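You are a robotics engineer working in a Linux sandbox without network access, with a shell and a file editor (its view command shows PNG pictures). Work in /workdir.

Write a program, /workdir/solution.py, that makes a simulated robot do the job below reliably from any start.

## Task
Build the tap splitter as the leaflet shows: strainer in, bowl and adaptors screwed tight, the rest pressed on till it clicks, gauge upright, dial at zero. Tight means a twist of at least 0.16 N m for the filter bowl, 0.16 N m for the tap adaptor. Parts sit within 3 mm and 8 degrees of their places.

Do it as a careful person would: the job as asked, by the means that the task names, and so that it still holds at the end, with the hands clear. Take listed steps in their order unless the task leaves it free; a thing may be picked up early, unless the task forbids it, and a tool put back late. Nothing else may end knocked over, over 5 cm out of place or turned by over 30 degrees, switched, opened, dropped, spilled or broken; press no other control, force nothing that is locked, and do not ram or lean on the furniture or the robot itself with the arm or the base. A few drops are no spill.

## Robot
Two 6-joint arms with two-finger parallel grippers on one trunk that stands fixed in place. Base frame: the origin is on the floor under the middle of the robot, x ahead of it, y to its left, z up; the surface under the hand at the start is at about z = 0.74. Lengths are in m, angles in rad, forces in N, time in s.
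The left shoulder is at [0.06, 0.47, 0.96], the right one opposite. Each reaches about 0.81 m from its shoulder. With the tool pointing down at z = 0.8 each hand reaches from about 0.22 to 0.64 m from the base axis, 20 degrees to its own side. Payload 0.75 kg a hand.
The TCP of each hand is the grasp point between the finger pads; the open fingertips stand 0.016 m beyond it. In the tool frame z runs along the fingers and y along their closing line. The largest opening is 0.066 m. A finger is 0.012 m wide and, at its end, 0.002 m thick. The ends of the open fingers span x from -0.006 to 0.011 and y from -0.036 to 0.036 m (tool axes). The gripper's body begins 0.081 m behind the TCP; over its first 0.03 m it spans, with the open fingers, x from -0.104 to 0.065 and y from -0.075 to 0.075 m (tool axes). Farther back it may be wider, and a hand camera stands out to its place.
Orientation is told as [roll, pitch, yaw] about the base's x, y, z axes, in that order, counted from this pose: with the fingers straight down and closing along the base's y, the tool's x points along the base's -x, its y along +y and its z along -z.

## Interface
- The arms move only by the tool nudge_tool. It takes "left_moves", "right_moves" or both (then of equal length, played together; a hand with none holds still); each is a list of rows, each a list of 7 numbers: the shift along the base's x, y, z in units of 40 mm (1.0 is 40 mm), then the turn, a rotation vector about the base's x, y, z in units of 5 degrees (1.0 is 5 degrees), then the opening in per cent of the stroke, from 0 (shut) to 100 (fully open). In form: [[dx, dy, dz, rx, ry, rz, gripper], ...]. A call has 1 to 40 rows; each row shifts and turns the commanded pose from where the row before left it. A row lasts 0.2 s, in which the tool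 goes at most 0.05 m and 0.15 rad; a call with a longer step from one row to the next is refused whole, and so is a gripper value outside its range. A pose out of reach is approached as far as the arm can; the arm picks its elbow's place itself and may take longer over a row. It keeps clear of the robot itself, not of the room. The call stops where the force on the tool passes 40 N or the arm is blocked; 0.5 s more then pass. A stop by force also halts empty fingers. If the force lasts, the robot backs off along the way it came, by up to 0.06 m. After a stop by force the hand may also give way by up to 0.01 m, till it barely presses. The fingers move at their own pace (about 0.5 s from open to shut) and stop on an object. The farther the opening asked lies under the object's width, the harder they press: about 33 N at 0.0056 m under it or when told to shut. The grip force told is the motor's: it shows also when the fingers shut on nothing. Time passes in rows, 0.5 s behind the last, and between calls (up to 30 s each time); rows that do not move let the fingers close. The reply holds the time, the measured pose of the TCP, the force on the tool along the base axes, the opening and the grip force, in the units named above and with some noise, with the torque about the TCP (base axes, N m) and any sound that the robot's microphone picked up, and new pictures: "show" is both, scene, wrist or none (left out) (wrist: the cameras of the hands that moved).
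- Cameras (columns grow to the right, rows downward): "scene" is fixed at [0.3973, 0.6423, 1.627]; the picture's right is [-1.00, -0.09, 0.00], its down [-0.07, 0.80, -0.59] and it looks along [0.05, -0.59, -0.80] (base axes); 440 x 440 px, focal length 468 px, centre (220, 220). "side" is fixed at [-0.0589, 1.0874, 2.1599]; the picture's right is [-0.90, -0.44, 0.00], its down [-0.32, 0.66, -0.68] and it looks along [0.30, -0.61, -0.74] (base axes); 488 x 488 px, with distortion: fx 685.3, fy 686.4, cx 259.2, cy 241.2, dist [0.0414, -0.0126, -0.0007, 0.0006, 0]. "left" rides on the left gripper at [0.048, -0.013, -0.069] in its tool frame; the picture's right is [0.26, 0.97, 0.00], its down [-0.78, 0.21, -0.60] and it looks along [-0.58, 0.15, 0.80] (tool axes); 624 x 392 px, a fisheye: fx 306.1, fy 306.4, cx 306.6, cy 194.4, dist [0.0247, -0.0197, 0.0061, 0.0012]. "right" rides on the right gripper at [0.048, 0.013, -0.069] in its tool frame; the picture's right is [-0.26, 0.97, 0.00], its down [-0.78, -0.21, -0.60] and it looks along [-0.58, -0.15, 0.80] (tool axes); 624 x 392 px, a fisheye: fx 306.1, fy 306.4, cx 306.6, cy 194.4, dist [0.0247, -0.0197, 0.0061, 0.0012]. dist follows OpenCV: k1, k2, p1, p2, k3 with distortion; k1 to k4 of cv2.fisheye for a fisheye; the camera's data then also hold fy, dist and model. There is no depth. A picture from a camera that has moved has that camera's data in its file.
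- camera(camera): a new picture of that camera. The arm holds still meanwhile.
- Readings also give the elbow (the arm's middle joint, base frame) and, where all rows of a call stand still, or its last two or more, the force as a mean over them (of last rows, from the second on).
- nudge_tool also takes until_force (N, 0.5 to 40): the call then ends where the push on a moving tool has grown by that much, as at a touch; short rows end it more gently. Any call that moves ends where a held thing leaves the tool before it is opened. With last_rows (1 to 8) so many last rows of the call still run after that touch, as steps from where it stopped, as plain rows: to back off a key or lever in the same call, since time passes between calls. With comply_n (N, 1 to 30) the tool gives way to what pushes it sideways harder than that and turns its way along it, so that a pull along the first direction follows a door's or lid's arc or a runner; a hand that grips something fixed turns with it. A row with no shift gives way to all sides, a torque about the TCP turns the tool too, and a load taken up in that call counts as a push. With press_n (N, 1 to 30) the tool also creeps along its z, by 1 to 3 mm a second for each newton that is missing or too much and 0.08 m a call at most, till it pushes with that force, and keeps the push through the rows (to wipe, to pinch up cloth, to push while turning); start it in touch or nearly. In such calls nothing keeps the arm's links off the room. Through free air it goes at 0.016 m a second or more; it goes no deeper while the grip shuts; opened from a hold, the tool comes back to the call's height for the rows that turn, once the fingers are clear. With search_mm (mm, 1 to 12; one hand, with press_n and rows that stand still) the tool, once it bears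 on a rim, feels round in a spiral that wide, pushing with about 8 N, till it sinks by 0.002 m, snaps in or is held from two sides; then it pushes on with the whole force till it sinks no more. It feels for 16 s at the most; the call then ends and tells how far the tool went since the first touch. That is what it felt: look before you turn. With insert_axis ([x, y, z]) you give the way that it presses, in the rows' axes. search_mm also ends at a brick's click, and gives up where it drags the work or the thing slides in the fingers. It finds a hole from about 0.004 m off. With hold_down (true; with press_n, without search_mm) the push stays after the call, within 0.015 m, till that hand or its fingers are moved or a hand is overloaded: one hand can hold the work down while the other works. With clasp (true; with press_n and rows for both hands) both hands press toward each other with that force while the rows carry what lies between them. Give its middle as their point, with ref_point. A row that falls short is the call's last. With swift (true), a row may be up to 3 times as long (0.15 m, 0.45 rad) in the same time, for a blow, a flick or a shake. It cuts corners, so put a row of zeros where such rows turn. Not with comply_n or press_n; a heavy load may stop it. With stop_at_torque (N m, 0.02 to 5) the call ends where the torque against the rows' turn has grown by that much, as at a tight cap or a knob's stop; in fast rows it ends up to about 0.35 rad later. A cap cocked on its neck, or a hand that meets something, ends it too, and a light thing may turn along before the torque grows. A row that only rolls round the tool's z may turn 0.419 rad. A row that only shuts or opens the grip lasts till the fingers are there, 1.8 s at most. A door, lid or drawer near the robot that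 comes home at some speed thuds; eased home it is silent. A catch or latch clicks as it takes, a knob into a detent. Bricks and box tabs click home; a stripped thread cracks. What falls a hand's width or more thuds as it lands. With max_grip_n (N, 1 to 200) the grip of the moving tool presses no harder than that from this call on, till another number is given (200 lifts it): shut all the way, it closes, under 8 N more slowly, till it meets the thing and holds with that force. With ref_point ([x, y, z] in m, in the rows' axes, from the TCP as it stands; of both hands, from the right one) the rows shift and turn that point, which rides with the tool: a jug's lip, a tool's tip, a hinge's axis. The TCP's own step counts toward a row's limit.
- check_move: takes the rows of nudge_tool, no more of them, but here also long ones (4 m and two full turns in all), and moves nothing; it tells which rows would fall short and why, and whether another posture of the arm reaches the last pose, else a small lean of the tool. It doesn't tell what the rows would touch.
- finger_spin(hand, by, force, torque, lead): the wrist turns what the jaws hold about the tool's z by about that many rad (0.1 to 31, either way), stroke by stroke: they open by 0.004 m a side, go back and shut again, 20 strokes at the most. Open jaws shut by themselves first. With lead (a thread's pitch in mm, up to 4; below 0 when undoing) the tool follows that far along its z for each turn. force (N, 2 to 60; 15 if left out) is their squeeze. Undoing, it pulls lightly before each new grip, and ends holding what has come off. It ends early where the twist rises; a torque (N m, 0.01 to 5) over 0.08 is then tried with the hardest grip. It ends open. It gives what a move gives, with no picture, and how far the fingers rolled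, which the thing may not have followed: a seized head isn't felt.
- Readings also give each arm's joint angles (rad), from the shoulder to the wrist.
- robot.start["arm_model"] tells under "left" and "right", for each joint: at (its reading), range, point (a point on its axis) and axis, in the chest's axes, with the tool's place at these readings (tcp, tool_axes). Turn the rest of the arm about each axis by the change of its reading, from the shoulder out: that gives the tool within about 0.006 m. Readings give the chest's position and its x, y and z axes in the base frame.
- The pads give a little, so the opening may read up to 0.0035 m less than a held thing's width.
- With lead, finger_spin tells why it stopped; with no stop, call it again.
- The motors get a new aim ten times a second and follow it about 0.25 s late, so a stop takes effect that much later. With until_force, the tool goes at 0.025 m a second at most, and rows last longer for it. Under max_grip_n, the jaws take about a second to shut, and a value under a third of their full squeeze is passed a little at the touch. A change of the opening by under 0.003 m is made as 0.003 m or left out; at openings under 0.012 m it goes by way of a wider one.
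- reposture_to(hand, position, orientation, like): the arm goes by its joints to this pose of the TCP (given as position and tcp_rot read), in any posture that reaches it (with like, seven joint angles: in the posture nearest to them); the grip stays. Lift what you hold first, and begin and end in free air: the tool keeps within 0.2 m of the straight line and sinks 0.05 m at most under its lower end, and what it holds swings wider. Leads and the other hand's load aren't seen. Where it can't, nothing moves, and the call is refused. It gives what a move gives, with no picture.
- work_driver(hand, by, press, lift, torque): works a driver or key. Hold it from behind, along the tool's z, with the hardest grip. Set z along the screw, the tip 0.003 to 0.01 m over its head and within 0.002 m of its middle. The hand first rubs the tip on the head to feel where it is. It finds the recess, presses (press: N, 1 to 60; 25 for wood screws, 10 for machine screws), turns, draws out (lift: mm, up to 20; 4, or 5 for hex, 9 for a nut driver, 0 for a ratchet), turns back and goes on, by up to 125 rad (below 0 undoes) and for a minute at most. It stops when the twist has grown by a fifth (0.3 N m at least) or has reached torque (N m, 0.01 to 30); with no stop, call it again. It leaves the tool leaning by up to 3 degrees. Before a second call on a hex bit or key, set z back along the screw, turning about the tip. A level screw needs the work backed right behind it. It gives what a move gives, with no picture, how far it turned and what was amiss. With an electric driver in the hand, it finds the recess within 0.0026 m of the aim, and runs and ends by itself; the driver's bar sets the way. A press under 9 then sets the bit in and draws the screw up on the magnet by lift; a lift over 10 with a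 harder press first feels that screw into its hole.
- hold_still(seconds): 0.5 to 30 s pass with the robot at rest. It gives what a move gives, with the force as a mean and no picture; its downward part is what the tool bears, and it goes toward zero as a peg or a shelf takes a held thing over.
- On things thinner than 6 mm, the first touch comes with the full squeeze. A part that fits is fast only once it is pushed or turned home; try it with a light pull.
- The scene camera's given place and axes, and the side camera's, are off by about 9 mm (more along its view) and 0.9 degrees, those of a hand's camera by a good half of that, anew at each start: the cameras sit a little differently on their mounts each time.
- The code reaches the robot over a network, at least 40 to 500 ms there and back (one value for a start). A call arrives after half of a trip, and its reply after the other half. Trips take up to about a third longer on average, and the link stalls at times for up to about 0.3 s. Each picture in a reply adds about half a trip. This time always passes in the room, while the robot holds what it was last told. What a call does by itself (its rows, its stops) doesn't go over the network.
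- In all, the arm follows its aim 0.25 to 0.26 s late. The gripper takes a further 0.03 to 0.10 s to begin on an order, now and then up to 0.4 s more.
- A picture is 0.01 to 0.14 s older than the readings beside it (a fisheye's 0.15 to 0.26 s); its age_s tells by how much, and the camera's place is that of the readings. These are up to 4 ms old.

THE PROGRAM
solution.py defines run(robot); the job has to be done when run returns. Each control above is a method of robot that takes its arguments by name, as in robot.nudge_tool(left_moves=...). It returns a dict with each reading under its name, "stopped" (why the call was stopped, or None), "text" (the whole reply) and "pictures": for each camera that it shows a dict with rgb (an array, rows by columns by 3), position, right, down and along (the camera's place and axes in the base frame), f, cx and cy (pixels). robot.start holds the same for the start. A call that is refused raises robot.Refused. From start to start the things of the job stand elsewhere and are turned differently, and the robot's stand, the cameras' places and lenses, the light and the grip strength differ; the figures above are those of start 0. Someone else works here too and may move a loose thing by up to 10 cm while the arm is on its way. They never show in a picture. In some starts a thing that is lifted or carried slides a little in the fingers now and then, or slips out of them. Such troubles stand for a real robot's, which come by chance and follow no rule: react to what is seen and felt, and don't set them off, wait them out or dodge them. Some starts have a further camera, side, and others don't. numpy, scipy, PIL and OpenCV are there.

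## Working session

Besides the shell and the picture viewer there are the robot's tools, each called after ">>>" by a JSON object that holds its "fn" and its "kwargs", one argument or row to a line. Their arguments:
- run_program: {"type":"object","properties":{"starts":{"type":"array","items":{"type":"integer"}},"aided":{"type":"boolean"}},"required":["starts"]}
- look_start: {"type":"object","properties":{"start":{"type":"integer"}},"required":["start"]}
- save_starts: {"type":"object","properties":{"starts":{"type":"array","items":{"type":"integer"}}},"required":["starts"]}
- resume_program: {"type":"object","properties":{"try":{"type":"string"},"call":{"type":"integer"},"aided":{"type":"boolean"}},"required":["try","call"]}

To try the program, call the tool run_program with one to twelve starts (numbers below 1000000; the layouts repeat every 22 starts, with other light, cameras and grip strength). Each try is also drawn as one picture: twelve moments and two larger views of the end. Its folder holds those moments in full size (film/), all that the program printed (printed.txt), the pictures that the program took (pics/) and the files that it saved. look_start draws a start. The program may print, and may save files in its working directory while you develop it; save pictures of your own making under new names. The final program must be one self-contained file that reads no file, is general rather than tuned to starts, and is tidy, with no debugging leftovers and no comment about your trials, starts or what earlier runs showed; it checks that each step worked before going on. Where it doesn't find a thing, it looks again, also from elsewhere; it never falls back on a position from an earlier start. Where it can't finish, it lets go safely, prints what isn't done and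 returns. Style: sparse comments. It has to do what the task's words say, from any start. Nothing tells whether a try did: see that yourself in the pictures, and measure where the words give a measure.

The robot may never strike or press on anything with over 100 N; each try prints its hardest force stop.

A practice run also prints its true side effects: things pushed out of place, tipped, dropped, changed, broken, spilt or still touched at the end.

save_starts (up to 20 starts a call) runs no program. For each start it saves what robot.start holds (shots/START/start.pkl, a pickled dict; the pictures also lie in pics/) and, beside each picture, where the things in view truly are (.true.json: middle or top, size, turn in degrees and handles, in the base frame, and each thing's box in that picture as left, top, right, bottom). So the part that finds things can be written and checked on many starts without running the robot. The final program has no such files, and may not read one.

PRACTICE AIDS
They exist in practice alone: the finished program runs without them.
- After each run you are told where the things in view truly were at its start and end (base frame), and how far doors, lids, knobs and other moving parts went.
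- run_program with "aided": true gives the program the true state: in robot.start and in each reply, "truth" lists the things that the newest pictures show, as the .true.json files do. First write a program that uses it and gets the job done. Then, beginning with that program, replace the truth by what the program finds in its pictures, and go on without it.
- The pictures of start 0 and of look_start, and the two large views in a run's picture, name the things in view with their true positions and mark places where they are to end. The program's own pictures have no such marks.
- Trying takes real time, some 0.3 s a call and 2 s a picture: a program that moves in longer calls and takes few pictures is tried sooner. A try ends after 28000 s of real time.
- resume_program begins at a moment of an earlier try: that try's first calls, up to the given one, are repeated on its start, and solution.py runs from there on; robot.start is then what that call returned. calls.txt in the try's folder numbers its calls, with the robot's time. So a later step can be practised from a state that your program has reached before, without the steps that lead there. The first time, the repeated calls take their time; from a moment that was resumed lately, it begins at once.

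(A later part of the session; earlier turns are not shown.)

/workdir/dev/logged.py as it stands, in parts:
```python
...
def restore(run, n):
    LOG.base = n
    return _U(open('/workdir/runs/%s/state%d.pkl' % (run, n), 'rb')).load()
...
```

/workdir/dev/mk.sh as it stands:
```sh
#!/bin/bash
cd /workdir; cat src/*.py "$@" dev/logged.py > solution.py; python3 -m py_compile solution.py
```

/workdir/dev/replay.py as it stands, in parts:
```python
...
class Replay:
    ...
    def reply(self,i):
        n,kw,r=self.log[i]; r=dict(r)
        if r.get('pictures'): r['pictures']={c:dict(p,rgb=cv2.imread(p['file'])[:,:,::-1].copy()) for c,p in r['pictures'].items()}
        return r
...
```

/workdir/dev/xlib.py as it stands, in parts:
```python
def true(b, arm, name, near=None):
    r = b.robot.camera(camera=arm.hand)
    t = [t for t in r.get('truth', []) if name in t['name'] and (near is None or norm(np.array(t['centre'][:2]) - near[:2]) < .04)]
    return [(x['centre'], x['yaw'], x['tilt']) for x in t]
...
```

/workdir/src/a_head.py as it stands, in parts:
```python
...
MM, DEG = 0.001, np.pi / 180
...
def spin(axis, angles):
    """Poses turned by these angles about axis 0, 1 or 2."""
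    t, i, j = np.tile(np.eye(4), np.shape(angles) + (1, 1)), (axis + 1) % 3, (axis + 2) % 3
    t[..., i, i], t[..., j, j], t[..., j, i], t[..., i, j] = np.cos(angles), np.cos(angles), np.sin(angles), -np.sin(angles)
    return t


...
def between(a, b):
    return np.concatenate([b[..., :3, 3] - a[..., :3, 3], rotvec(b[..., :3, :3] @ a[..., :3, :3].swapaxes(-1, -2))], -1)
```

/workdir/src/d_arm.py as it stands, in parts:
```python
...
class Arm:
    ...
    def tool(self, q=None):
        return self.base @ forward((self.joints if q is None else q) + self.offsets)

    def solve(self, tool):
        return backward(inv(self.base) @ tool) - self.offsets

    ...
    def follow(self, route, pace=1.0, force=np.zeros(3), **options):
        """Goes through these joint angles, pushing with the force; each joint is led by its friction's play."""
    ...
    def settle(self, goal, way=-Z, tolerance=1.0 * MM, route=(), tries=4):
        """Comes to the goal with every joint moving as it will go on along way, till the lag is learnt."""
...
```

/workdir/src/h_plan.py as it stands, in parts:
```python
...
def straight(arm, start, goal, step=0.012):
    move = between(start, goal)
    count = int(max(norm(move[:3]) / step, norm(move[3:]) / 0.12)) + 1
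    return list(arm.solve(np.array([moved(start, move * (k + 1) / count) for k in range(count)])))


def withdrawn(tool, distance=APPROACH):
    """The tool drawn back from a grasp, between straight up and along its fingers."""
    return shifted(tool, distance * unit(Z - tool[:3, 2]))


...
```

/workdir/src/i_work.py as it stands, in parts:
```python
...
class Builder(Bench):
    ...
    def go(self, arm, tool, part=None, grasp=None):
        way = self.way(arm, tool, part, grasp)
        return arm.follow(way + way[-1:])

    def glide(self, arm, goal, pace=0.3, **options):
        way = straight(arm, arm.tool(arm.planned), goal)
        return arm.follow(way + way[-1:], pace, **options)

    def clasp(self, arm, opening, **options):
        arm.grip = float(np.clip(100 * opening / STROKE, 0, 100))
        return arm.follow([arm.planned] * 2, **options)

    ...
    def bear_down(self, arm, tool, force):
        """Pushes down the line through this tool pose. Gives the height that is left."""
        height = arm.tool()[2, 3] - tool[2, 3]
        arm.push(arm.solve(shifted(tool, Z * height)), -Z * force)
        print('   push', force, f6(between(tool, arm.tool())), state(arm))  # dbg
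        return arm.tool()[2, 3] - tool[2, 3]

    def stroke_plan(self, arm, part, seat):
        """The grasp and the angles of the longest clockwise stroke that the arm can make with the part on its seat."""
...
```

>>> {"fn": "resume_program", "kwargs": {
  "try": "015_start0",
  "call": 36,
  "aided": true
}}

```text
start 0: the program ran to its end; ended at 541 s after 175 calls; force stops 0; side effects: none; picture: runs/023_start0/film.png
truly, at the start (base frame, m): mesh strainer middle [0.278, 0.171, 0.765], turned -138.0 degrees; filter bowl middle [0.509, 0.266, 0.762], turned 129.0 degrees; tap adaptor middle [0.399, -0.141, 0.754], turned 8.0 degrees; tap adaptor middle [0.619, -0.219, 0.754], turned -152.0 degrees; tap adaptor middle [0.412, -0.459, 0.754], turned -61.0 degrees; valve handle middle [0.65, 0.376, 0.75], turned -132.0 degrees; valve handle middle [0.407, 0.236, 0.75], turned -118.0 degrees; valve handle middle [0.469, 0.337, 0.75], turned -176.0 degrees; timer dial middle [0.586, 0.262, 0.749], turned -3.0 degrees; pressure gauge middle [0.583, 0.342, 0.755], turned -9.0 degrees; hose connector middle [0.544, -0.466, 0.754], turned 16.0 degrees; sprinkler head middle [0.6, -0.343, 0.764], turned -8.0 degrees; spray nozzle middle [0.388, -0.311, 0.754], turned 97.0 degrees
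truly, at the end (base frame, m): mesh strainer middle [0.555, 0.168, 0.815], turned 51.0 degrees; filter bowl middle [0.555, 0.168, 0.823], turned -67.0 degrees; tap adaptor middle [0.45, 0.01, 0.81], turned -62.0 degrees; tap adaptor middle [0.619, -0.219, 0.754], turned -152.0 degrees; tap adaptor middle [0.412, -0.459, 0.754], turned -61.0 degrees; valve handle middle [0.65, 0.376, 0.75], turned -132.0 degrees; valve handle middle [0.407, 0.236, 0.75], turned -118.0 degrees; valve handle middle [0.469, 0.337, 0.75], turned -176.0 degrees; timer dial middle [0.586, 0.262, 0.749], turned -3.0 degrees; pressure gauge middle [0.583, 0.342, 0.755], turned -9.0 degrees; hose connector middle [0.544, -0.466, 0.754], turned 16.0 degrees; sprinkler head middle [0.6, -0.343, 0.764], turned -8.0 degrees; spray nozzle middle [0.388, -0.311, 0.754], turned 97.0 degrees; leaflet middle [0.802, 0.095, 0.873], turned -101.0 degrees
cate adaptor [-2.2  4.8 -0.1  0.   0.   0.5] 0.3
adaptor left 1 15 15 9
  relocate adaptor [ 1.  -0.1 -1.   0.  -0.1  0.1] 0.49
   settle [ 3.6 -2.6 16.   0.7 -1.4  0.8]
   settle [ 0.4 -1.1  4.   0.3 -0.4  0.1]
  grip [-1.5  0.8  1.6  0.2 -0.1  0.2] 0.0315 0.0329 32.4
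  in hand adaptor [-1.   1.2  1.8 -0.3  0.2  0.3] 0.65 0.49
  in hand adaptor [ 0.2 -0.1 -0.2  0.1 -0.1 -0.1] 0.55 0.39
  board [-0.2 -0.6 -0.3 -0.1 -0.   0. ] 0.58
checkpoint 154
   settle [ 3.3 -1.1 12.4 -1.1  1.1  0.6]
   settle [ 0.6 -0.2  4.4 -0.1  0.3  0.2]
   settle [-1.6 -1.4  1.5  0.  -0.1  0.1]
   settle [-0.2  0.8  2.  -0.2  0.2  0. ]
   touch [-0.   1.1  9.9 -0.3  0.1  0. ] [-2.4, 2.9, 5.4] [0.22, 0.28, 0.04] 0.0315
   push 8 [ 0.   1.1  9.8 -0.2  0.   0. ] [3.3, -3.5, 11.6] [0.07, 0.24, -0.01] 0.0315
[([0.45, 0.011, 0.82], -34.0, 0)]
   twist 75 [-0.9 -1.8 -4.6] [-18.5, 18.1, 2.1] [-0.26, -0.53, 0.11] 0.0315
  strokes 15 112
   settle [ 2.7  1.1  5.9  1.  -0.1  0.1]
   settle [ 0.9 -0.1  2.3  0.4 -0.3  0.4]
   twist 112 [-2.6 -1.2 -0.6] [-15.3, 14.1, 2.8] [-0.26, -0.31, 0.09] 0.0319
   settle [-0.   1.2  0.5  0.4 -0.   0. ]
   twist 112 [-1.5 -0.6 -0.9] [-16.9, 16.1, 3.0] [-0.14, -0.29, 0.07] 0.0317
   settle [ 0.8  1.  -1.1  0.   0.   0.2]
   twist 112 [-1.5 -0.4 -0.9] [-15.1, 13.4, 1.6] [-0.16, -0.37, 0.1] 0.0315
   settle [-1.6 -1.3  0.8 -0.   0.   0.1]
   settle [-0.3 -0.8  0.1  0.2  0.2  0.1]
   twist 112 [-1.2  0.  -0.6] [-8.7, 6.5, 2.7] [-0.04, 0.12, 0.16] 0.0319
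   settle [ 0.8  1.2  1.2 -0.3  0.1 -0.1]
   twist 112 [-1.9 -1.3 -0.7] [-16.3, 15.4, 4.0] [-0.05, -0.34, 0.15] 0.0319
   settle [-1.   0.3 -0.8  0.1 -0.1  0. ]
   twist 112 [-0.   0.4 -0.8] [-15.0, 14.6, 1.4] [-0.27, -0.04, 0.15] 0.0319
   settle [ 0.4  0.3  0.2  0.2 -0.1 -0.1]
   twist 112 [-1.7 -1.  -0.5] [-17.2, 15.9, 3.3] [-0.19, -0.53, 0.1] 0.0315
   settle [-0.6  0.8 -0.4  0.   0.2  0.1]
   twist 112 [ 0.1  0.4 -0.7] [-17.1, 16.3, 2.7] [-0.22, -0.18, 0.14] 0.0317
   settle [-0.5 -0.3  1.8 -0.1  0.   0.1]
   twist 112 [-0.7  0.2 -0.7] [-17.1, 17.3, 4.5] [-0.22, -0.32, 0.29] 0.0319
   settle [-0.8 -0.2  0.9 -0.1  0.  -0.1]
   [206] stopped in row 6 (left hand): the torque grew by the amount asked; the commanded pose is now the measured one []
   twist 22 [-0.3  0.2 -0.1] [2.7, -2.4, -0.9] [-0.04, -0.05, -0.14] 0.0317
  total 1110.0 [([0.45, 0.01, 0.81], -62.0, 0)]
   push 0 [-0.1  0.   0.1  0.   0.1  0.2] [-13.1, 18.2, -5.7] [-0.32, -0.34, -0.01] 0.0317
[([0.45, 0.01, 0.81], -62.0, 0)]
checkpoint 211
cpu 13
```

```bash
cd /workdir; cat runs/023_start0/printed.txt | cut -c1-180 | grep -v settle | head -70
```

```text
strainer left 1 8 7 44
  relocate strainer [-0.2 -0.4 -0.5 -0.  -0.   3.1] 0.34
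  grip [ 0.3  0.3 -0.5 -0.1  0.2 -0.1] 0.0189 0.019600000000000003 9.9
  in hand strainer [-0.3  0.3  0.5  0.3 -0.4  0.2] 0.65 0.34
  in hand strainer [ 0.3 -0.1 -0.6 -0.2  0.  -0.1] 0.62 0.27
  board [ 0.6 -0.7  0.2  0.  -0.3 -0. ] 0.7
checkpoint 45
   touch [ 0.4 -0.1  8.8  0.3 -0.1 -0.2] [2.9, -3.7, 7.3] [0.19, 0.24, -0.02] 0.0189
   push 5 [-0.8  0.2  1.9  0.4  0.5 -0.1] [1.7, -2.3, 4.7] [0.13, 0.0, 0.02] 0.0189
   push 10 [-0.9  0.1 -1.4  0.4  0.5 -0.1] [5.3, -3.0, 12.3] [0.16, 0.25, 0.05] 0.0189
   push 10 [ 0.1  0.1 -3.   0.2  0.3 -0.1] [6.1, -3.7, 13.8] [0.13, 0.21, -0.02] 0.0191
   push 0 [ 0.1 -0.1 -0.1 -0.   0.  -0. ] [-18.7, 11.3, 1.6] [-0.1, -0.24, -0.01] 0.0189
[([0.555, 0.168, 0.815], 53.0, 0)]
checkpoint 55
bowl left 2 47 40 44
  relocate bowl [-0.3 -1.4  0.   0.1  0.1 -1.1] 0.4
  grip [ 1.4 -0.1 -0.4 -0.1 -0.3  0.1] 0.042 0.0394 32.6
  in hand bowl [ 0.2  0.5 -2.9  0.   1.2  0. ] 0.7 0.48
  set down [ 1.7 -0.2  0.1 -0.1 -0.4 -0. ] 3.3
  relocate bowl [-0.3 -0.9  0.9 -0.1 -0.   0.9] 0.54
bowl left 1 7 7 30
  relocate bowl [-0.6 -0.5  0.3 -0.1 -0.2 13.1] 0.5
  grip [ 0.3 -0.5  0.6  0.   0.2  0. ] 0.0416 0.0394 32.8
  in hand bowl [-0.1 -0.8  2.  -0.2 -1.2 -0. ] 0.59 0.47
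  in hand bowl [-0.1  0.1  0.1 -0.2 -0.6 -0. ] 0.47 0.39
  board [ 0.4 -1.  -0.2 -0.  -0.2 -0.1] 0.71
checkpoint 76
   touch [ 1.9 -2.1 11.1 -0.4 -0.4 -0.1] [6.0, -5.1, 9.4] [0.21, 0.38, 0.01] 0.0414
   push 8 [ 2.2 -2.2 10.8 -0.5 -0.5  0.1] [-0.2, 0.0, 10.2] [-0.15, -0.38, 0.02] 0.0414
[([0.556, 0.167, 0.83], -109.0, 0)]
   twist 75 [ 3.5  0.4 -2.6] [-22.7, 12.2, 4.5] [-0.07, 0.08, 0.1] 0.0411
  strokes 10 150
   twist 150 [-3.2 -5.2 -1. ] [-23.8, 11.0, 0.0] [-0.37, -1.03, 0.16] 0.0409
   twist 150 [-2.9 -5.3 -1.6] [-16.9, 8.3, 4.9] [-0.25, -0.05, 0.13] 0.0407
   twist 150 [-1.3 -1.8 -1.4] [8.8, -4.4, 10.2] [0.53, 0.01, -0.01] 0.0409
   twist 150 [-1.9 -2.8 -1.2] [-3.1, 0.8, 3.6] [0.15, 0.01, 0.1] 0.0409
   [108] stopped in row 3 (left hand): the torque grew by the amount asked; the commanded pose is now the measured one []
   twist 8 [-0.1 -0.3  0.1] [5.6, -2.8, -0.7] [0.4, 0.34, -0.16] 0.0407
  total 682.5000000000001 [([0.555, 0.168, 0.823], -67.0, 0)]
   push 0 [ 0.2 -0.2 -0.   0.2  0.2  1. ] [-22.5, 17.5, -7.3] [-0.26, -0.48, -0.08] 0.0407
[([0.555, 0.168, 0.823], -67.0, 0)]
checkpoint 113
adaptor right 3 1 0 9
  relocate adaptor [-0.   1.2 -1.1  0.  -0.   0.1] 0.63
  grip [ 0.   0.5 -0.3  0.1  0.2  0. ] 0.0319 0.0329 33.4
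  in hand adaptor [-0.5  0.7 -0.6 -0.  -0.5 -0.1] 0.72 0.58
  set down [-1.   0.7 -0.7 -0.3 -0.1 -0.2] 0.5
  relocate adaptor [ 1.2  2.7 -0.9  0.1  0.2  2.8] 0.65
adaptor left 2 52 42 9
  relocate adaptor [ 0.1 -1.6 -0.2  0.   0.  -0.1] 0.49
  grip [ 0.  -0.6 -0.2 -0.3  0.1 -0. ] 0.0315 0.0329 33.8
  in hand adaptor [-0.4 -0.7  0.1 -0.   0.  -0. ] 0.47 0.25
  set down [-0.8  0.5 -0.2  0.1  0.2  0.5] 18.1
  relocate adaptor [-2.2  4.8 -0.1  0.   0.   0.5] 0.3
adaptor left 1 15 15 9
  relocate adaptor [ 1.  -0.1 -1.   0.  -0.1  0.1] 0.49
  grip [-1.5  0.8  1.6  0.2 -0.1  0.2] 0.0315 0.0329 32.4
  in hand adaptor [-1.   1.2  1.8 -0.3  0.2  0.3] 0.65 0.49
  in hand adaptor [ 0.2 -0.1 -0.2  0.1 -0.1 -0.1] 0.55 0.39
  board [-0.2 -0.6 -0.3 -0.1 -0.   0. ] 0.58
checkpoint 154
   touch [-0.   1.1  9.9 -0.3  0.1  0. ] [-2.4, 2.9, 5.4] [0.22, 0.28, 0.04] 0.0315
   push 8 [ 0.   1.1  9.8 -0.2  0.   0. ] [3.3, -3.5, 11.6] [0.07, 0.24, -0.01] 0.0315
[([0.45, 0.011, 0.82], -34.0, 0)]
   twist 75 [-0.9 -1.8 -4.6] [-18.5, 18.1, 2.1] [-0.26, -0.53, 0.11] 0.0315
  strokes 15 112
   twist 112 [-2.6 -1.2 -0.6] [-15.3, 14.1, 2.8] [-0.26, -0.31, 0.09] 0.0319
   twist 112 [-1.5 -0.6 -0.9] [-16.9, 16.1, 3.0] [-0.14, -0.29, 0.07] 0.0317
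   twist 112 [-1.5 -0.4 -0.9] [-15.1, 13.4, 1.6] [-0.16, -0.37, 0.1] 0.0315
   twist 112 [-1.2  0.  -0.6] [-8.7, 6.5, 2.7] [-0.04, 0.12, 0.16] 0.0319
```

```bash
cd /workdir; cat > dev/x8.py <<'E'
def run(robot):
    b, _ = restore('023_start0', 211)
    arm = b.arms[0]
    for kind in ('adaptor', 'bowl'):
        part = [p for p in b.parts if p.kind == kind and getattr(p, 'mounted', 0)][0]
        grasp, turns = b.stroke_plan(arm, part, part.pose)
        start = part.pose @ spin(2, turns[0]) @ grasp
        arm.grip = 90
        b.go(arm, withdrawn(start))
        for k in range(6):
            arm.settle(start, route=straight(arm, withdrawn(start), start) if k == 0 else [arm.solve(part.pose @ spin(2, a) @ grasp) for a in turns[::-1]], tolerance=2 * MM)
            b.clasp(arm, 0)
            tight = 0
            for a in turns[1:] if kind == 'adaptor' or k > 1 else turns[3::4]:
                arm.follow([arm.solve(part.pose @ spin(2, a) @ grasp)], force=-Z * 3)
                t = arm.reply['left_ft_torque']
                print(round((turns[0] - a) / DEG), t[2], round(float(t @ arm.tool()[:3, 2]), 2), round(between(part.pose @ spin(2, a) @ grasp, arm.tool())[5] / DEG, 1), true(b, arm, kind, part.middle) if t[2] > .3 and tight % 3 == 0 else '', end=' | ')
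                tight += t[2] > .3
                if tight > 12: break
            print()
            b.bear_down(arm, arm.tool(), 0)
            b.clasp(arm, .058)
            if tight > 8: break
        b.glide(arm, withdrawn(arm.tool()))
E
dev/mk.sh dev/xlib.py dev/x8.py
```

```text
(no output)
```

>>> {"fn": "resume_program", "kwargs": {
  "try": "023_start0",
  "call": 211,
  "aided": true
}}

```text
start 0: the program ran to its end; ended at 676 s after 96 calls; force stops 0; side effects: none; picture: runs/024_start0/film.png
truly, at the start (base frame, m): mesh strainer middle [0.278, 0.171, 0.765], turned -138.0 degrees; filter bowl middle [0.509, 0.266, 0.762], turned 129.0 degrees; tap adaptor middle [0.399, -0.141, 0.754], turned 8.0 degrees; tap adaptor middle [0.619, -0.219, 0.754], turned -152.0 degrees; tap adaptor middle [0.412, -0.459, 0.754], turned -61.0 degrees; valve handle middle [0.65, 0.376, 0.75], turned -132.0 degrees; valve handle middle [0.407, 0.236, 0.75], turned -118.0 degrees; valve handle middle [0.469, 0.337, 0.75], turned -176.0 degrees; timer dial middle [0.586, 0.262, 0.749], turned -3.0 degrees; pressure gauge middle [0.583, 0.342, 0.755], turned -9.0 degrees; hose connector middle [0.544, -0.466, 0.754], turned 16.0 degrees; sprinkler head middle [0.6, -0.343, 0.764], turned -8.0 degrees; spray nozzle middle [0.388, -0.311, 0.754], turned 97.0 degrees
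truly, at the end (base frame, m): mesh strainer middle [0.555, 0.168, 0.815], turned 52.0 degrees; filter bowl middle [0.555, 0.168, 0.82], turned -118.0 degrees; tap adaptor middle [0.321, -0.068, 0.754], turned 171.0 degrees; tap adaptor middle [0.619, -0.219, 0.754], turned -152.0 degrees; tap adaptor middle [0.412, -0.459, 0.754], turned -61.0 degrees; valve handle middle [0.65, 0.376, 0.75], turned -132.0 degrees; valve handle middle [0.407, 0.236, 0.75], turned -118.0 degrees; valve handle middle [0.469, 0.337, 0.75], turned -176.0 degrees; timer dial middle [0.586, 0.262, 0.749], turned -3.0 degrees; pressure gauge middle [0.583, 0.342, 0.755], turned -9.0 degrees; hose connector middle [0.544, -0.466, 0.754], turned 16.0 degrees; sprinkler head middle [0.6, -0.343, 0.764], turned -8.0 degrees; spray nozzle middle [0.388, -0.311, 0.754], turned 97.0 degrees; leaflet middle [0.802, 0.095, 0.873], turned -101.0 degrees
   settle [  0.3  53.    6.7  -8.5   1.9 147.4]
   settle [-13.6   0.6  36.3  17.6 -36.4 -64.8]
   settle [-93.3 -31.9  32.7  -6.2  -2.1 -43.3]
   settle [-53.5  29.4  -0.4   8.    4.  -15.1]
7 0.05 0.03 -4.8  | 15 0.06 0.03 -4.2  | 22 0.04 0.03 -4.2  | 30 0.07 0.01 -4.2  | 38 -0.02 0.05 -4.4  | 45 -0.13 0.1 -5.4  | 52 -0.3 0.16 -6.7  | 60 -0.14 0.1 -7.5  | 67 0.03 0.15 -8.8  | 75 0.19 -0.0 -8.2  | 82 0.18 0.06 -10.0  | 90 0.2 0.01 -11.1  | 97 0.16 0.05 -12.5  | 105 0.22 -0.02 -13.7  | 112 0.28 -0.09 -15.3  | 
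   push 0 [ 23.5  26.9  77.7 -49.8   7.1 -18.2] [-17.2, 6.7, 5.6] [0.26, -0.11, 0.25] 0.0
   settle [ 1.3  2.2  4.4  0.4  0.1 -1.4]
   settle [ 2.5  1.6  0.6  0.2 -0.1 -0.5]
   settle [-1.3  0.1  0.1 -0.1 -0.   0. ]
7 1.08 -0.93 3.9 [] | 15 1.05 -0.94 3.6  | 22 1.11 -0.95 3.6  | 30 1.1 -1.0 4.3 [] | 38 0.93 -0.85 3.7  | 45 1.04 -0.91 3.5  | 52 1.07 -1.02 4.2 [] | 60 0.93 -0.89 3.5  | 67 0.91 -0.84 3.7  | 75 1.15 -1.06 4.3 [] | 82 0.91 -0.87 3.5  | 90 1.04 -0.9 3.3  | 97 1.17 -1.04 4.2 [] | 
   push 0 [ 0.1 -0.  -0.   0.2  0.2 -0.5] [-17.4, 17.3, 2.0] [-0.3, -1.0, 0.27] 0.0297
   settle [ 3.4  3.9  5.2  0.6  0.  -1.4]
   settle [ 0.  -0.8 -0.2  0.1  0.2 -0.3]
22 0.12 -0.0 -0.1  | 53 0.03 0.05 0.2  | 82 0.03 0.0 0.2  | 112 0.04 0.11 -0.0  | 142 0.1 0.01 0.3  | 
   push 0 [ 0.2 -0.1 -0.1  0.   0.1 -0.2] [-23.0, 11.9, 1.0] [-0.15, -0.9, 0.14] 0.042
   settle [-1.5  0.3 -2.8  0.3  0.4 -0.2]
22 0.11 -0.08 0.4  | 53 0.06 0.07 -0.1  | 82 0.01 0.05 0.1  | 112 0.36 -0.21 1.1 [([0.555, 0.168, 0.82], -114.0, 0)] | 142 0.52 -0.44 2.1  | 
   push 0 [ 0.2 -0.1 -0.1  0.1  0.2 -0.3] [-25.8, 13.8, -0.7] [-0.23, -0.89, 0.05] 0.0418
   settle [ 2.7 -1.2  2.4 -0.2 -0.2  0.1]
   settle [-1.2 -1.1 -0.7 -0.1 -0.1 -0.1]
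8 1.02 -0.93 3.6 [([0.555, 0.168, 0.82], -119.0, 0)] | 15 0.78 -0.72 3.2  | 22 0.57 -0.51 2.1  | 30 0.75 -0.64 2.6 [([0.555, 0.168, 0.82], -119.0, 0)] | 38 1.02 -0.95 3.8  | 45 0.75 -0.7 3.0  | 53 0.47 -0.41 2.1 [([0.555, 0.168, 0.82], -119.0, 0)] | 60 0.72 -0.64 2.7  | 68 1.02 -1.0 4.3  | 75 0.73 -0.71 3.2 [([0.555, 0.168, 0.82], -119.0, 0)] | 82 0.59 -0.52 2.6  | 90 0.75 -0.64 3.0  | 98 1.11 -1.03 4.4 [([0.555, 0.168, 0.82], -119.0, 0)] | 
   push 0 [ 0.1  0.2 -0.1 -0.1 -0.  -0. ] [15.0, -8.5, 10.6] [0.51, -0.06, -0.02] 0.0411
cpu 2
```

```bash
cd /workdir; cat runs/024_start0/printed.txt | grep -v settle | head -c 3000
```

```text
7 0.05 0.03 -4.8  | 15 0.06 0.03 -4.2  | 22 0.04 0.03 -4.2  | 30 0.07 0.01 -4.2  | 38 -0.02 0.05 -4.4  | 45 -0.13 0.1 -5.4  | 52 -0.3 0.16 -6.7  | 60 -0.14 0.1 -7.5  | 67 0.03 0.15 -8.8  | 75 0.19 -0.0 -8.2  | 82 0.18 0.06 -10.0  | 90 0.2 0.01 -11.1  | 97 0.16 0.05 -12.5  | 105 0.22 -0.02 -13.7  | 112 0.28 -0.09 -15.3  | 
   push 0 [ 23.5  26.9  77.7 -49.8   7.1 -18.2] [-17.2, 6.7, 5.6] [0.26, -0.11, 0.25] 0.0
7 1.08 -0.93 3.9 [] | 15 1.05 -0.94 3.6  | 22 1.11 -0.95 3.6  | 30 1.1 -1.0 4.3 [] | 38 0.93 -0.85 3.7  | 45 1.04 -0.91 3.5  | 52 1.07 -1.02 4.2 [] | 60 0.93 -0.89 3.5  | 67 0.91 -0.84 3.7  | 75 1.15 -1.06 4.3 [] | 82 0.91 -0.87 3.5  | 90 1.04 -0.9 3.3  | 97 1.17 -1.04 4.2 [] | 
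   push 0 [ 0.1 -0.  -0.   0.2  0.2 -0.5] [-17.4, 17.3, 2.0] [-0.3, -1.0, 0.27] 0.0297
22 0.12 -0.0 -0.1  | 53 0.03 0.05 0.2  | 82 0.03 0.0 0.2  | 112 0.04 0.11 -0.0  | 142 0.1 0.01 0.3  | 
   push 0 [ 0.2 -0.1 -0.1  0.   0.1 -0.2] [-23.0, 11.9, 1.0] [-0.15, -0.9, 0.14] 0.042
22 0.11 -0.08 0.4  | 53 0.06 0.07 -0.1  | 82 0.01 0.05 0.1  | 112 0.36 -0.21 1.1 [([0.555, 0.168, 0.82], -114.0, 0)] | 142 0.52 -0.44 2.1  | 
   push 0 [ 0.2 -0.1 -0.1  0.1  0.2 -0.3] [-25.8, 13.8, -0.7] [-0.23, -0.89, 0.05] 0.0418
8 1.02 -0.93 3.6 [([0.555, 0.168, 0.82], -119.0, 0)] | 15 0.78 -0.72 3.2  | 22 0.57 -0.51 2.1  | 30 0.75 -0.64 2.6 [([0.555, 0.168, 0.82], -119.0, 0)] | 38 1.02 -0.95 3.8  | 45 0.75 -0.7 3.0  | 53 0.47 -0.41 2.1 [([0.555, 0.168, 0.82], -119.0, 0)] | 60 0.72 -0.64 2.7  | 68 1.02 -1.0 4.3  | 75 0.73 -0.71 3.2 [([0.555, 0.168, 0.82], -119.0, 0)] | 82 0.59 -0.52 2.6  | 90 0.75 -0.64 3.0  | 98 1.11 -1.03 4.4 [([0.555, 0.168, 0.82], -119.0, 0)] | 
   push 0 [ 0.1  0.2 -0.1 -0.1 -0.  -0. ] [15.0, -8.5, 10.6] [0.51, -0.06, -0.02] 0.0411
cpu 2
```

```bash
cd /workdir; ls; wc -l src/*.py dev/*.py; cat src/a_head.py src/d_arm.py
```

```text
__pycache__
dev
pics
runs
shots
solution.py
src
start0
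view
    84 src/a_head.py
   154 src/b_shape.py
   117 src/c_models.py
   133 src/d_arm.py
   156 src/e_vision.py
   105 src/f_bench.py
    91 src/g_parts.py
   186 src/h_plan.py
   174 src/i_work.py
    21 dev/an5.py
     7 dev/an6.py
   123 dev/base.py
    24 dev/col0.py
     6 dev/core.py
    36 dev/d7.py
    17 dev/e1.py
    27 dev/e2.py
    31 dev/e3.py
    31 dev/e4.py
    21 dev/e5.py
    34 dev/e6.py
    35 dev/fitboard.py
    44 dev/fitfing.py
    38 dev/fitfing2.py
    65 dev/fitparts.py
    49 dev/kin1.py
    21 dev/kin2.py
    40 dev/kin3.py
    47 dev/logged.py
    95 dev/mfit.py
    11 dev/mont.py
    46 dev/replay.py
    80 dev/sfm.py
    21 dev/show.py
    34 dev/survey.py
    16 dev/t1.py
    12 dev/t10.py
    14 dev/t11.py
    24 dev/t12.py
    15 dev/t13.py
    15 dev/t14.py
    26 dev/t15.py
    23 dev/t16.py
    26 dev/t17.py
    11 dev/t18.py
    26 dev/t19.py
    24 dev/t2.py
    28 dev/t20.py
    18 dev/t3.py
    26 dev/t4.py
     6 dev/t5.py
    10 dev/t6.py
    10 dev/t7.py
    14 dev/t8.py
    12 dev/t9.py
    16 dev/tr.py
     7 dev/vb.py
    14 dev/x1.py
    21 dev/x2.py
    45 dev/x3.py
    22 dev/x4.py
    30 dev/x5.py
     5 dev/x6.py
     5 dev/x7.py
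    24 dev/x8.py
    38 dev/xlib.py
  2787 total
"""Builds the tap splitter: models of its parts are fitted to the hand cameras' pictures."""
import collections
import functools
import itertools

import cv2
import numpy as np
from scipy import ndimage
from scipy.optimize import least_squares
from scipy.spatial.transform import Rotation

MM, DEG = 0.001, np.pi / 180
TABLE = 0.74
X, Y, Z = np.eye(3)
norm, inv = np.linalg.norm, np.linalg.inv


# ---------------------------------------------------------------- poses

def unit(v):
    return v / np.maximum(norm(v, axis=-1, keepdims=True), 1e-12)


def wrap(a, period=2 * np.pi):
    return (a + period / 2) % period - period / 2


def rot(v):
    angle = np.sqrt(v[0] ** 2 + v[1] ** 2 + v[2] ** 2) + 1e-30
    k = np.array([[0, -v[2], v[1]], [v[2], 0, -v[0]], [-v[1], v[0], 0]]) / angle
    return np.eye(3) + np.sin(angle) * k + (1 - np.cos(angle)) * k @ k


def rotvec(r):
    return Rotation.from_matrix(r).as_rotvec()


def swing(a, b):
    """The shortest rotation vector that turns direction a into b."""
    axis = np.cross(a, b)
    return unit(axis) * np.arctan2(norm(axis), np.dot(a, b))


def angle(a, b):
    return np.arctan2(norm(np.cross(a, b)), np.dot(a, b))


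def heading(v):
    return np.arctan2(v[1], v[0])


def level(a):
    return np.array([np.cos(a), np.sin(a), 0.0])


def pose(p=(0, 0, 0), r=np.eye(3)):
    t = np.eye(4)
    t[:3, :3], t[:3, 3] = r, p
    return t


def spin(axis, angles):
    """Poses turned by these angles about axis 0, 1 or 2."""
    t, i, j = np.tile(np.eye(4), np.shape(angles) + (1, 1)), (axis + 1) % 3, (axis + 2) % 3
    t[..., i, i], t[..., j, j], t[..., j, i], t[..., i, j] = np.cos(angles), np.cos(angles), np.sin(angles), -np.sin(angles)
    return t


def apply(t, points):
    return np.asarray(points) @ t[:3, :3].T + t[:3, 3]


def moved(t, step):
    """Pose t shifted by step[:3] and turned about its own origin by step[3:], in the outer axes."""
    return pose(t[:3, 3] + step[:3], rot(step[3:]) @ t[:3, :3])


def shifted(t, shift):
    return pose(t[:3, 3] + shift, t[:3, :3])


def between(a, b):
    return np.concatenate([b[..., :3, 3] - a[..., :3, 3], rotvec(b[..., :3, :3] @ a[..., :3, :3].swapaxes(-1, -2))], -1)



# ---------------------------------------------------------------- arms

DOWN = np.diag([-1.0, 1.0, -1.0])
UPPER, BEND = np.hypot(0.06, 0.3), np.arctan2(0.06, 0.3)
LOWEST, HIGHEST = np.array([-2.0, -1.5, 0.52, -2.8, 0.2, -2.9]), np.array([2.0, 1.21, 2.9, 2.8, 2.1, 2.9])
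STROKE = 0.066
STIFFNESS = np.array([200, 210, 280, 150, 150, 100])


def forward(q):
    """Tool pose from the shoulder for rows of six joint angles."""
    a, b, c, d, e, f = np.moveaxis(q, -1, 0)
    return (spin(2, a) @ spin(1, b) @ pose((0.06, 0, 0.3)) @ spin(1, c) @ pose((0, 0, 0.3))
            @ spin(2, d) @ spin(1, e) @ spin(2, f) @ pose((0, 0, 0.2)))


def backward(t):
    """Joint angles for tool poses from the shoulder; beyond reach the elbow is straight."""
    wrist = t[..., :3, 3] - 0.2 * t[..., :3, 2]
    elbow = np.arccos(np.clip(((wrist ** 2).sum(-1) - UPPER ** 2 - 0.09) / (0.6 * UPPER), -1, 1))
    turn = np.arctan2(wrist[..., 1], wrist[..., 0])
    lift = (np.arctan2(norm(wrist[..., :2], axis=-1), wrist[..., 2])
            - np.arctan2(0.3 * np.sin(elbow), UPPER + 0.3 * np.cos(elbow)))
    m = spin(1, -lift - elbow) @ spin(2, -turn) @ t
    return np.stack([turn, lift - BEND, elbow + BEND, np.arctan2(m[..., 1, 2], m[..., 0, 2]),
                     np.arccos(np.clip(m[..., 2, 2], -1, 1)), np.arctan2(m[..., 2, 1], -m[..., 2, 0])], -1)


def jacobian(q):
    return between(forward(q), forward(q + 1e-6 * np.eye(6))).T / 1e-6


def leeway(q):
    return np.minimum(q - LOWEST, HIGHEST - q).min(-1)


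def play(q):
    """How far the command has to lead each joint on its way back and on its way forth, for friction and weight."""
    reach = norm(forward(q)[:2, 3])
    return -np.array([3, 88 * reach, 14, 3.5, 3.5, 4]) * 1e-3, np.array([3, 0, 2, 3.5, 3.5, 4]) * 1e-3


class Arm:
    """One arm. Joint angles are as read; poses are true ones, by way of the calibrated errors."""

    def __init__(self, robot, hand):
        self.robot, self.hand, self.side = robot, hand, 1 if hand == 'left' else -1
        self.shoulder = pose(np.add(robot.start['chest position'], robot.start['arm_model'][hand]['point'][1]))
        self.take(robot.start)
        shot = robot.start['pictures'][hand]
        axes = Rotation.from_matrix(np.array([shot['right'], shot['down'], shot['along']]).T).as_matrix()
        self.stated_mount = pose((0.048, -0.013 * self.side, -0.0697), self.read[:3, :3].T @ axes)
        self.correct(np.zeros(18))
        self.resync()
        self.grip, self.table_colour, self.clicks = 100, None, 0

    def correct(self, errors):
        self.base, self.offsets, self.mount = moved(self.shoulder, errors[:6]), errors[6:12], moved(self.stated_mount, errors[12:])

    def tool(self, q=None):
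        return self.base @ forward((self.joints if q is None else q) + self.offsets)

    def solve(self, tool):
        return backward(inv(self.base) @ tool) - self.offsets

    def take(self, reply):
        self.reply, self.opening = reply, reply[self.hand + '_opening']
        turn = Rotation.from_euler('xyz', reply[self.hand + '_tcp_rot']).as_matrix()
        self.read = pose(reply[self.hand + '_position'], turn @ DOWN)
        self.joints = backward(inv(self.shoulder) @ self.read)

    def resync(self):
        self.aim, self.planned, self.lead, self.trim = self.read, self.joints, np.zeros(6), np.zeros(6)

    def begin(self, q):
        """Goes to these joint angles by an absolute command, so that the commanded pose is known from here on."""
        aim = self.shoulder @ forward(q)
        self.take(self.robot.reposture_to(hand=self.hand, position=list(aim[:3, 3]),
                                          orientation=list(Rotation.from_matrix(aim[:3, :3] @ DOWN).as_euler('xyz'))))
        self.aim, self.planned = aim, q

    def send(self, aims, **options):
        """Commands a list of joint angles, one row or more for each. Tells whether all rows ran."""
        rows = []
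        for aim in self.shoulder @ forward(np.array(aims)):
            step = between(self.aim, aim)
            count = int(max(norm(step[:3]) / 0.045, norm(step[3:]) / 0.14)) + 1
            rows += [[*step[:3] / count / 0.04, *step[3:] / count / (5 * DEG), self.grip]] * count
            self.aim = aim
        for first in range(0, len(rows), 40):
            self.take(self.robot.nudge_tool(**{self.hand + '_moves': rows[first:first + 40]}, **options))
            self.clicks += 'click' in str(self.reply.get('heard'))
            if self.reply['stopped'] or 'out of reach' in self.reply['text']:
                self.resync()
                return False
        return True

    def follow(self, route, pace=1.0, force=np.zeros(3), **options):
        """Goes through these joint angles, pushing with the force; each joint is led by its friction's play."""
        aims = []
        for goal in route:
            poses = forward(np.linspace(self.planned, goal, 9))
            steps = between(poses[:-1], poses[1:])
            count = int(8 * max(norm(steps[:, :3], axis=1).max() / 0.04, norm(steps[:, 3:], axis=1).max() / 0.13) / pace) + 1
            for q in np.linspace(self.planned, goal, count + 1)[1:]:
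                self.lead = np.clip(self.lead + 4 * (q - self.planned), *play(q))
                self.planned = q
                aims.append(q + self.lead + self.trim + (jacobian(q)[:3].T @ force / STIFFNESS if force.any() else 0))
        return self.send(aims, **options)

    def settle(self, goal, way=-Z, tolerance=1.0 * MM, route=(), tries=4):
        """Comes to the goal with every joint moving as it will go on along way, till the lag is learnt."""
        q = self.solve(goal)
        signs = np.where(self.solve(shifted(goal, 0.01 * way)) - q > -1e-3, 1, -1)
        signs[1] = 1
        back = signs * np.array([8, 16, 12, 14, 12, 14]) * 1e-3
        for attempt in range(tries):
            if not self.follow([*route, q - back, q - back, q - back / 2, q]):
                return False
            route, miss = (), between(goal, self.tool())
            self.trim = self.trim + (q - self.joints) * (0.4 if norm(miss[:3]) < 3 * MM else 0.7)
            along = miss[:3] @ way
            print('   settle', (miss * [1e3, 1e3, 1e3, 57, 57, 57]).round(1))  # dbg
            if norm(miss[:3] - along * way) < tolerance and abs(along) < 3 * tolerance and norm(miss[3:]) < tolerance / 0.06:
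                break
        return True

    def push(self, q, force, rows=3):
        """Pushes from these joint angles with the force, with no joint but the shoulder's led against its friction."""
        self.planned, self.lead = q, np.mean(play(q), 0) * [1, 0, 1, 1, 1, 1]
        return self.follow([q] * rows, force=force)
```

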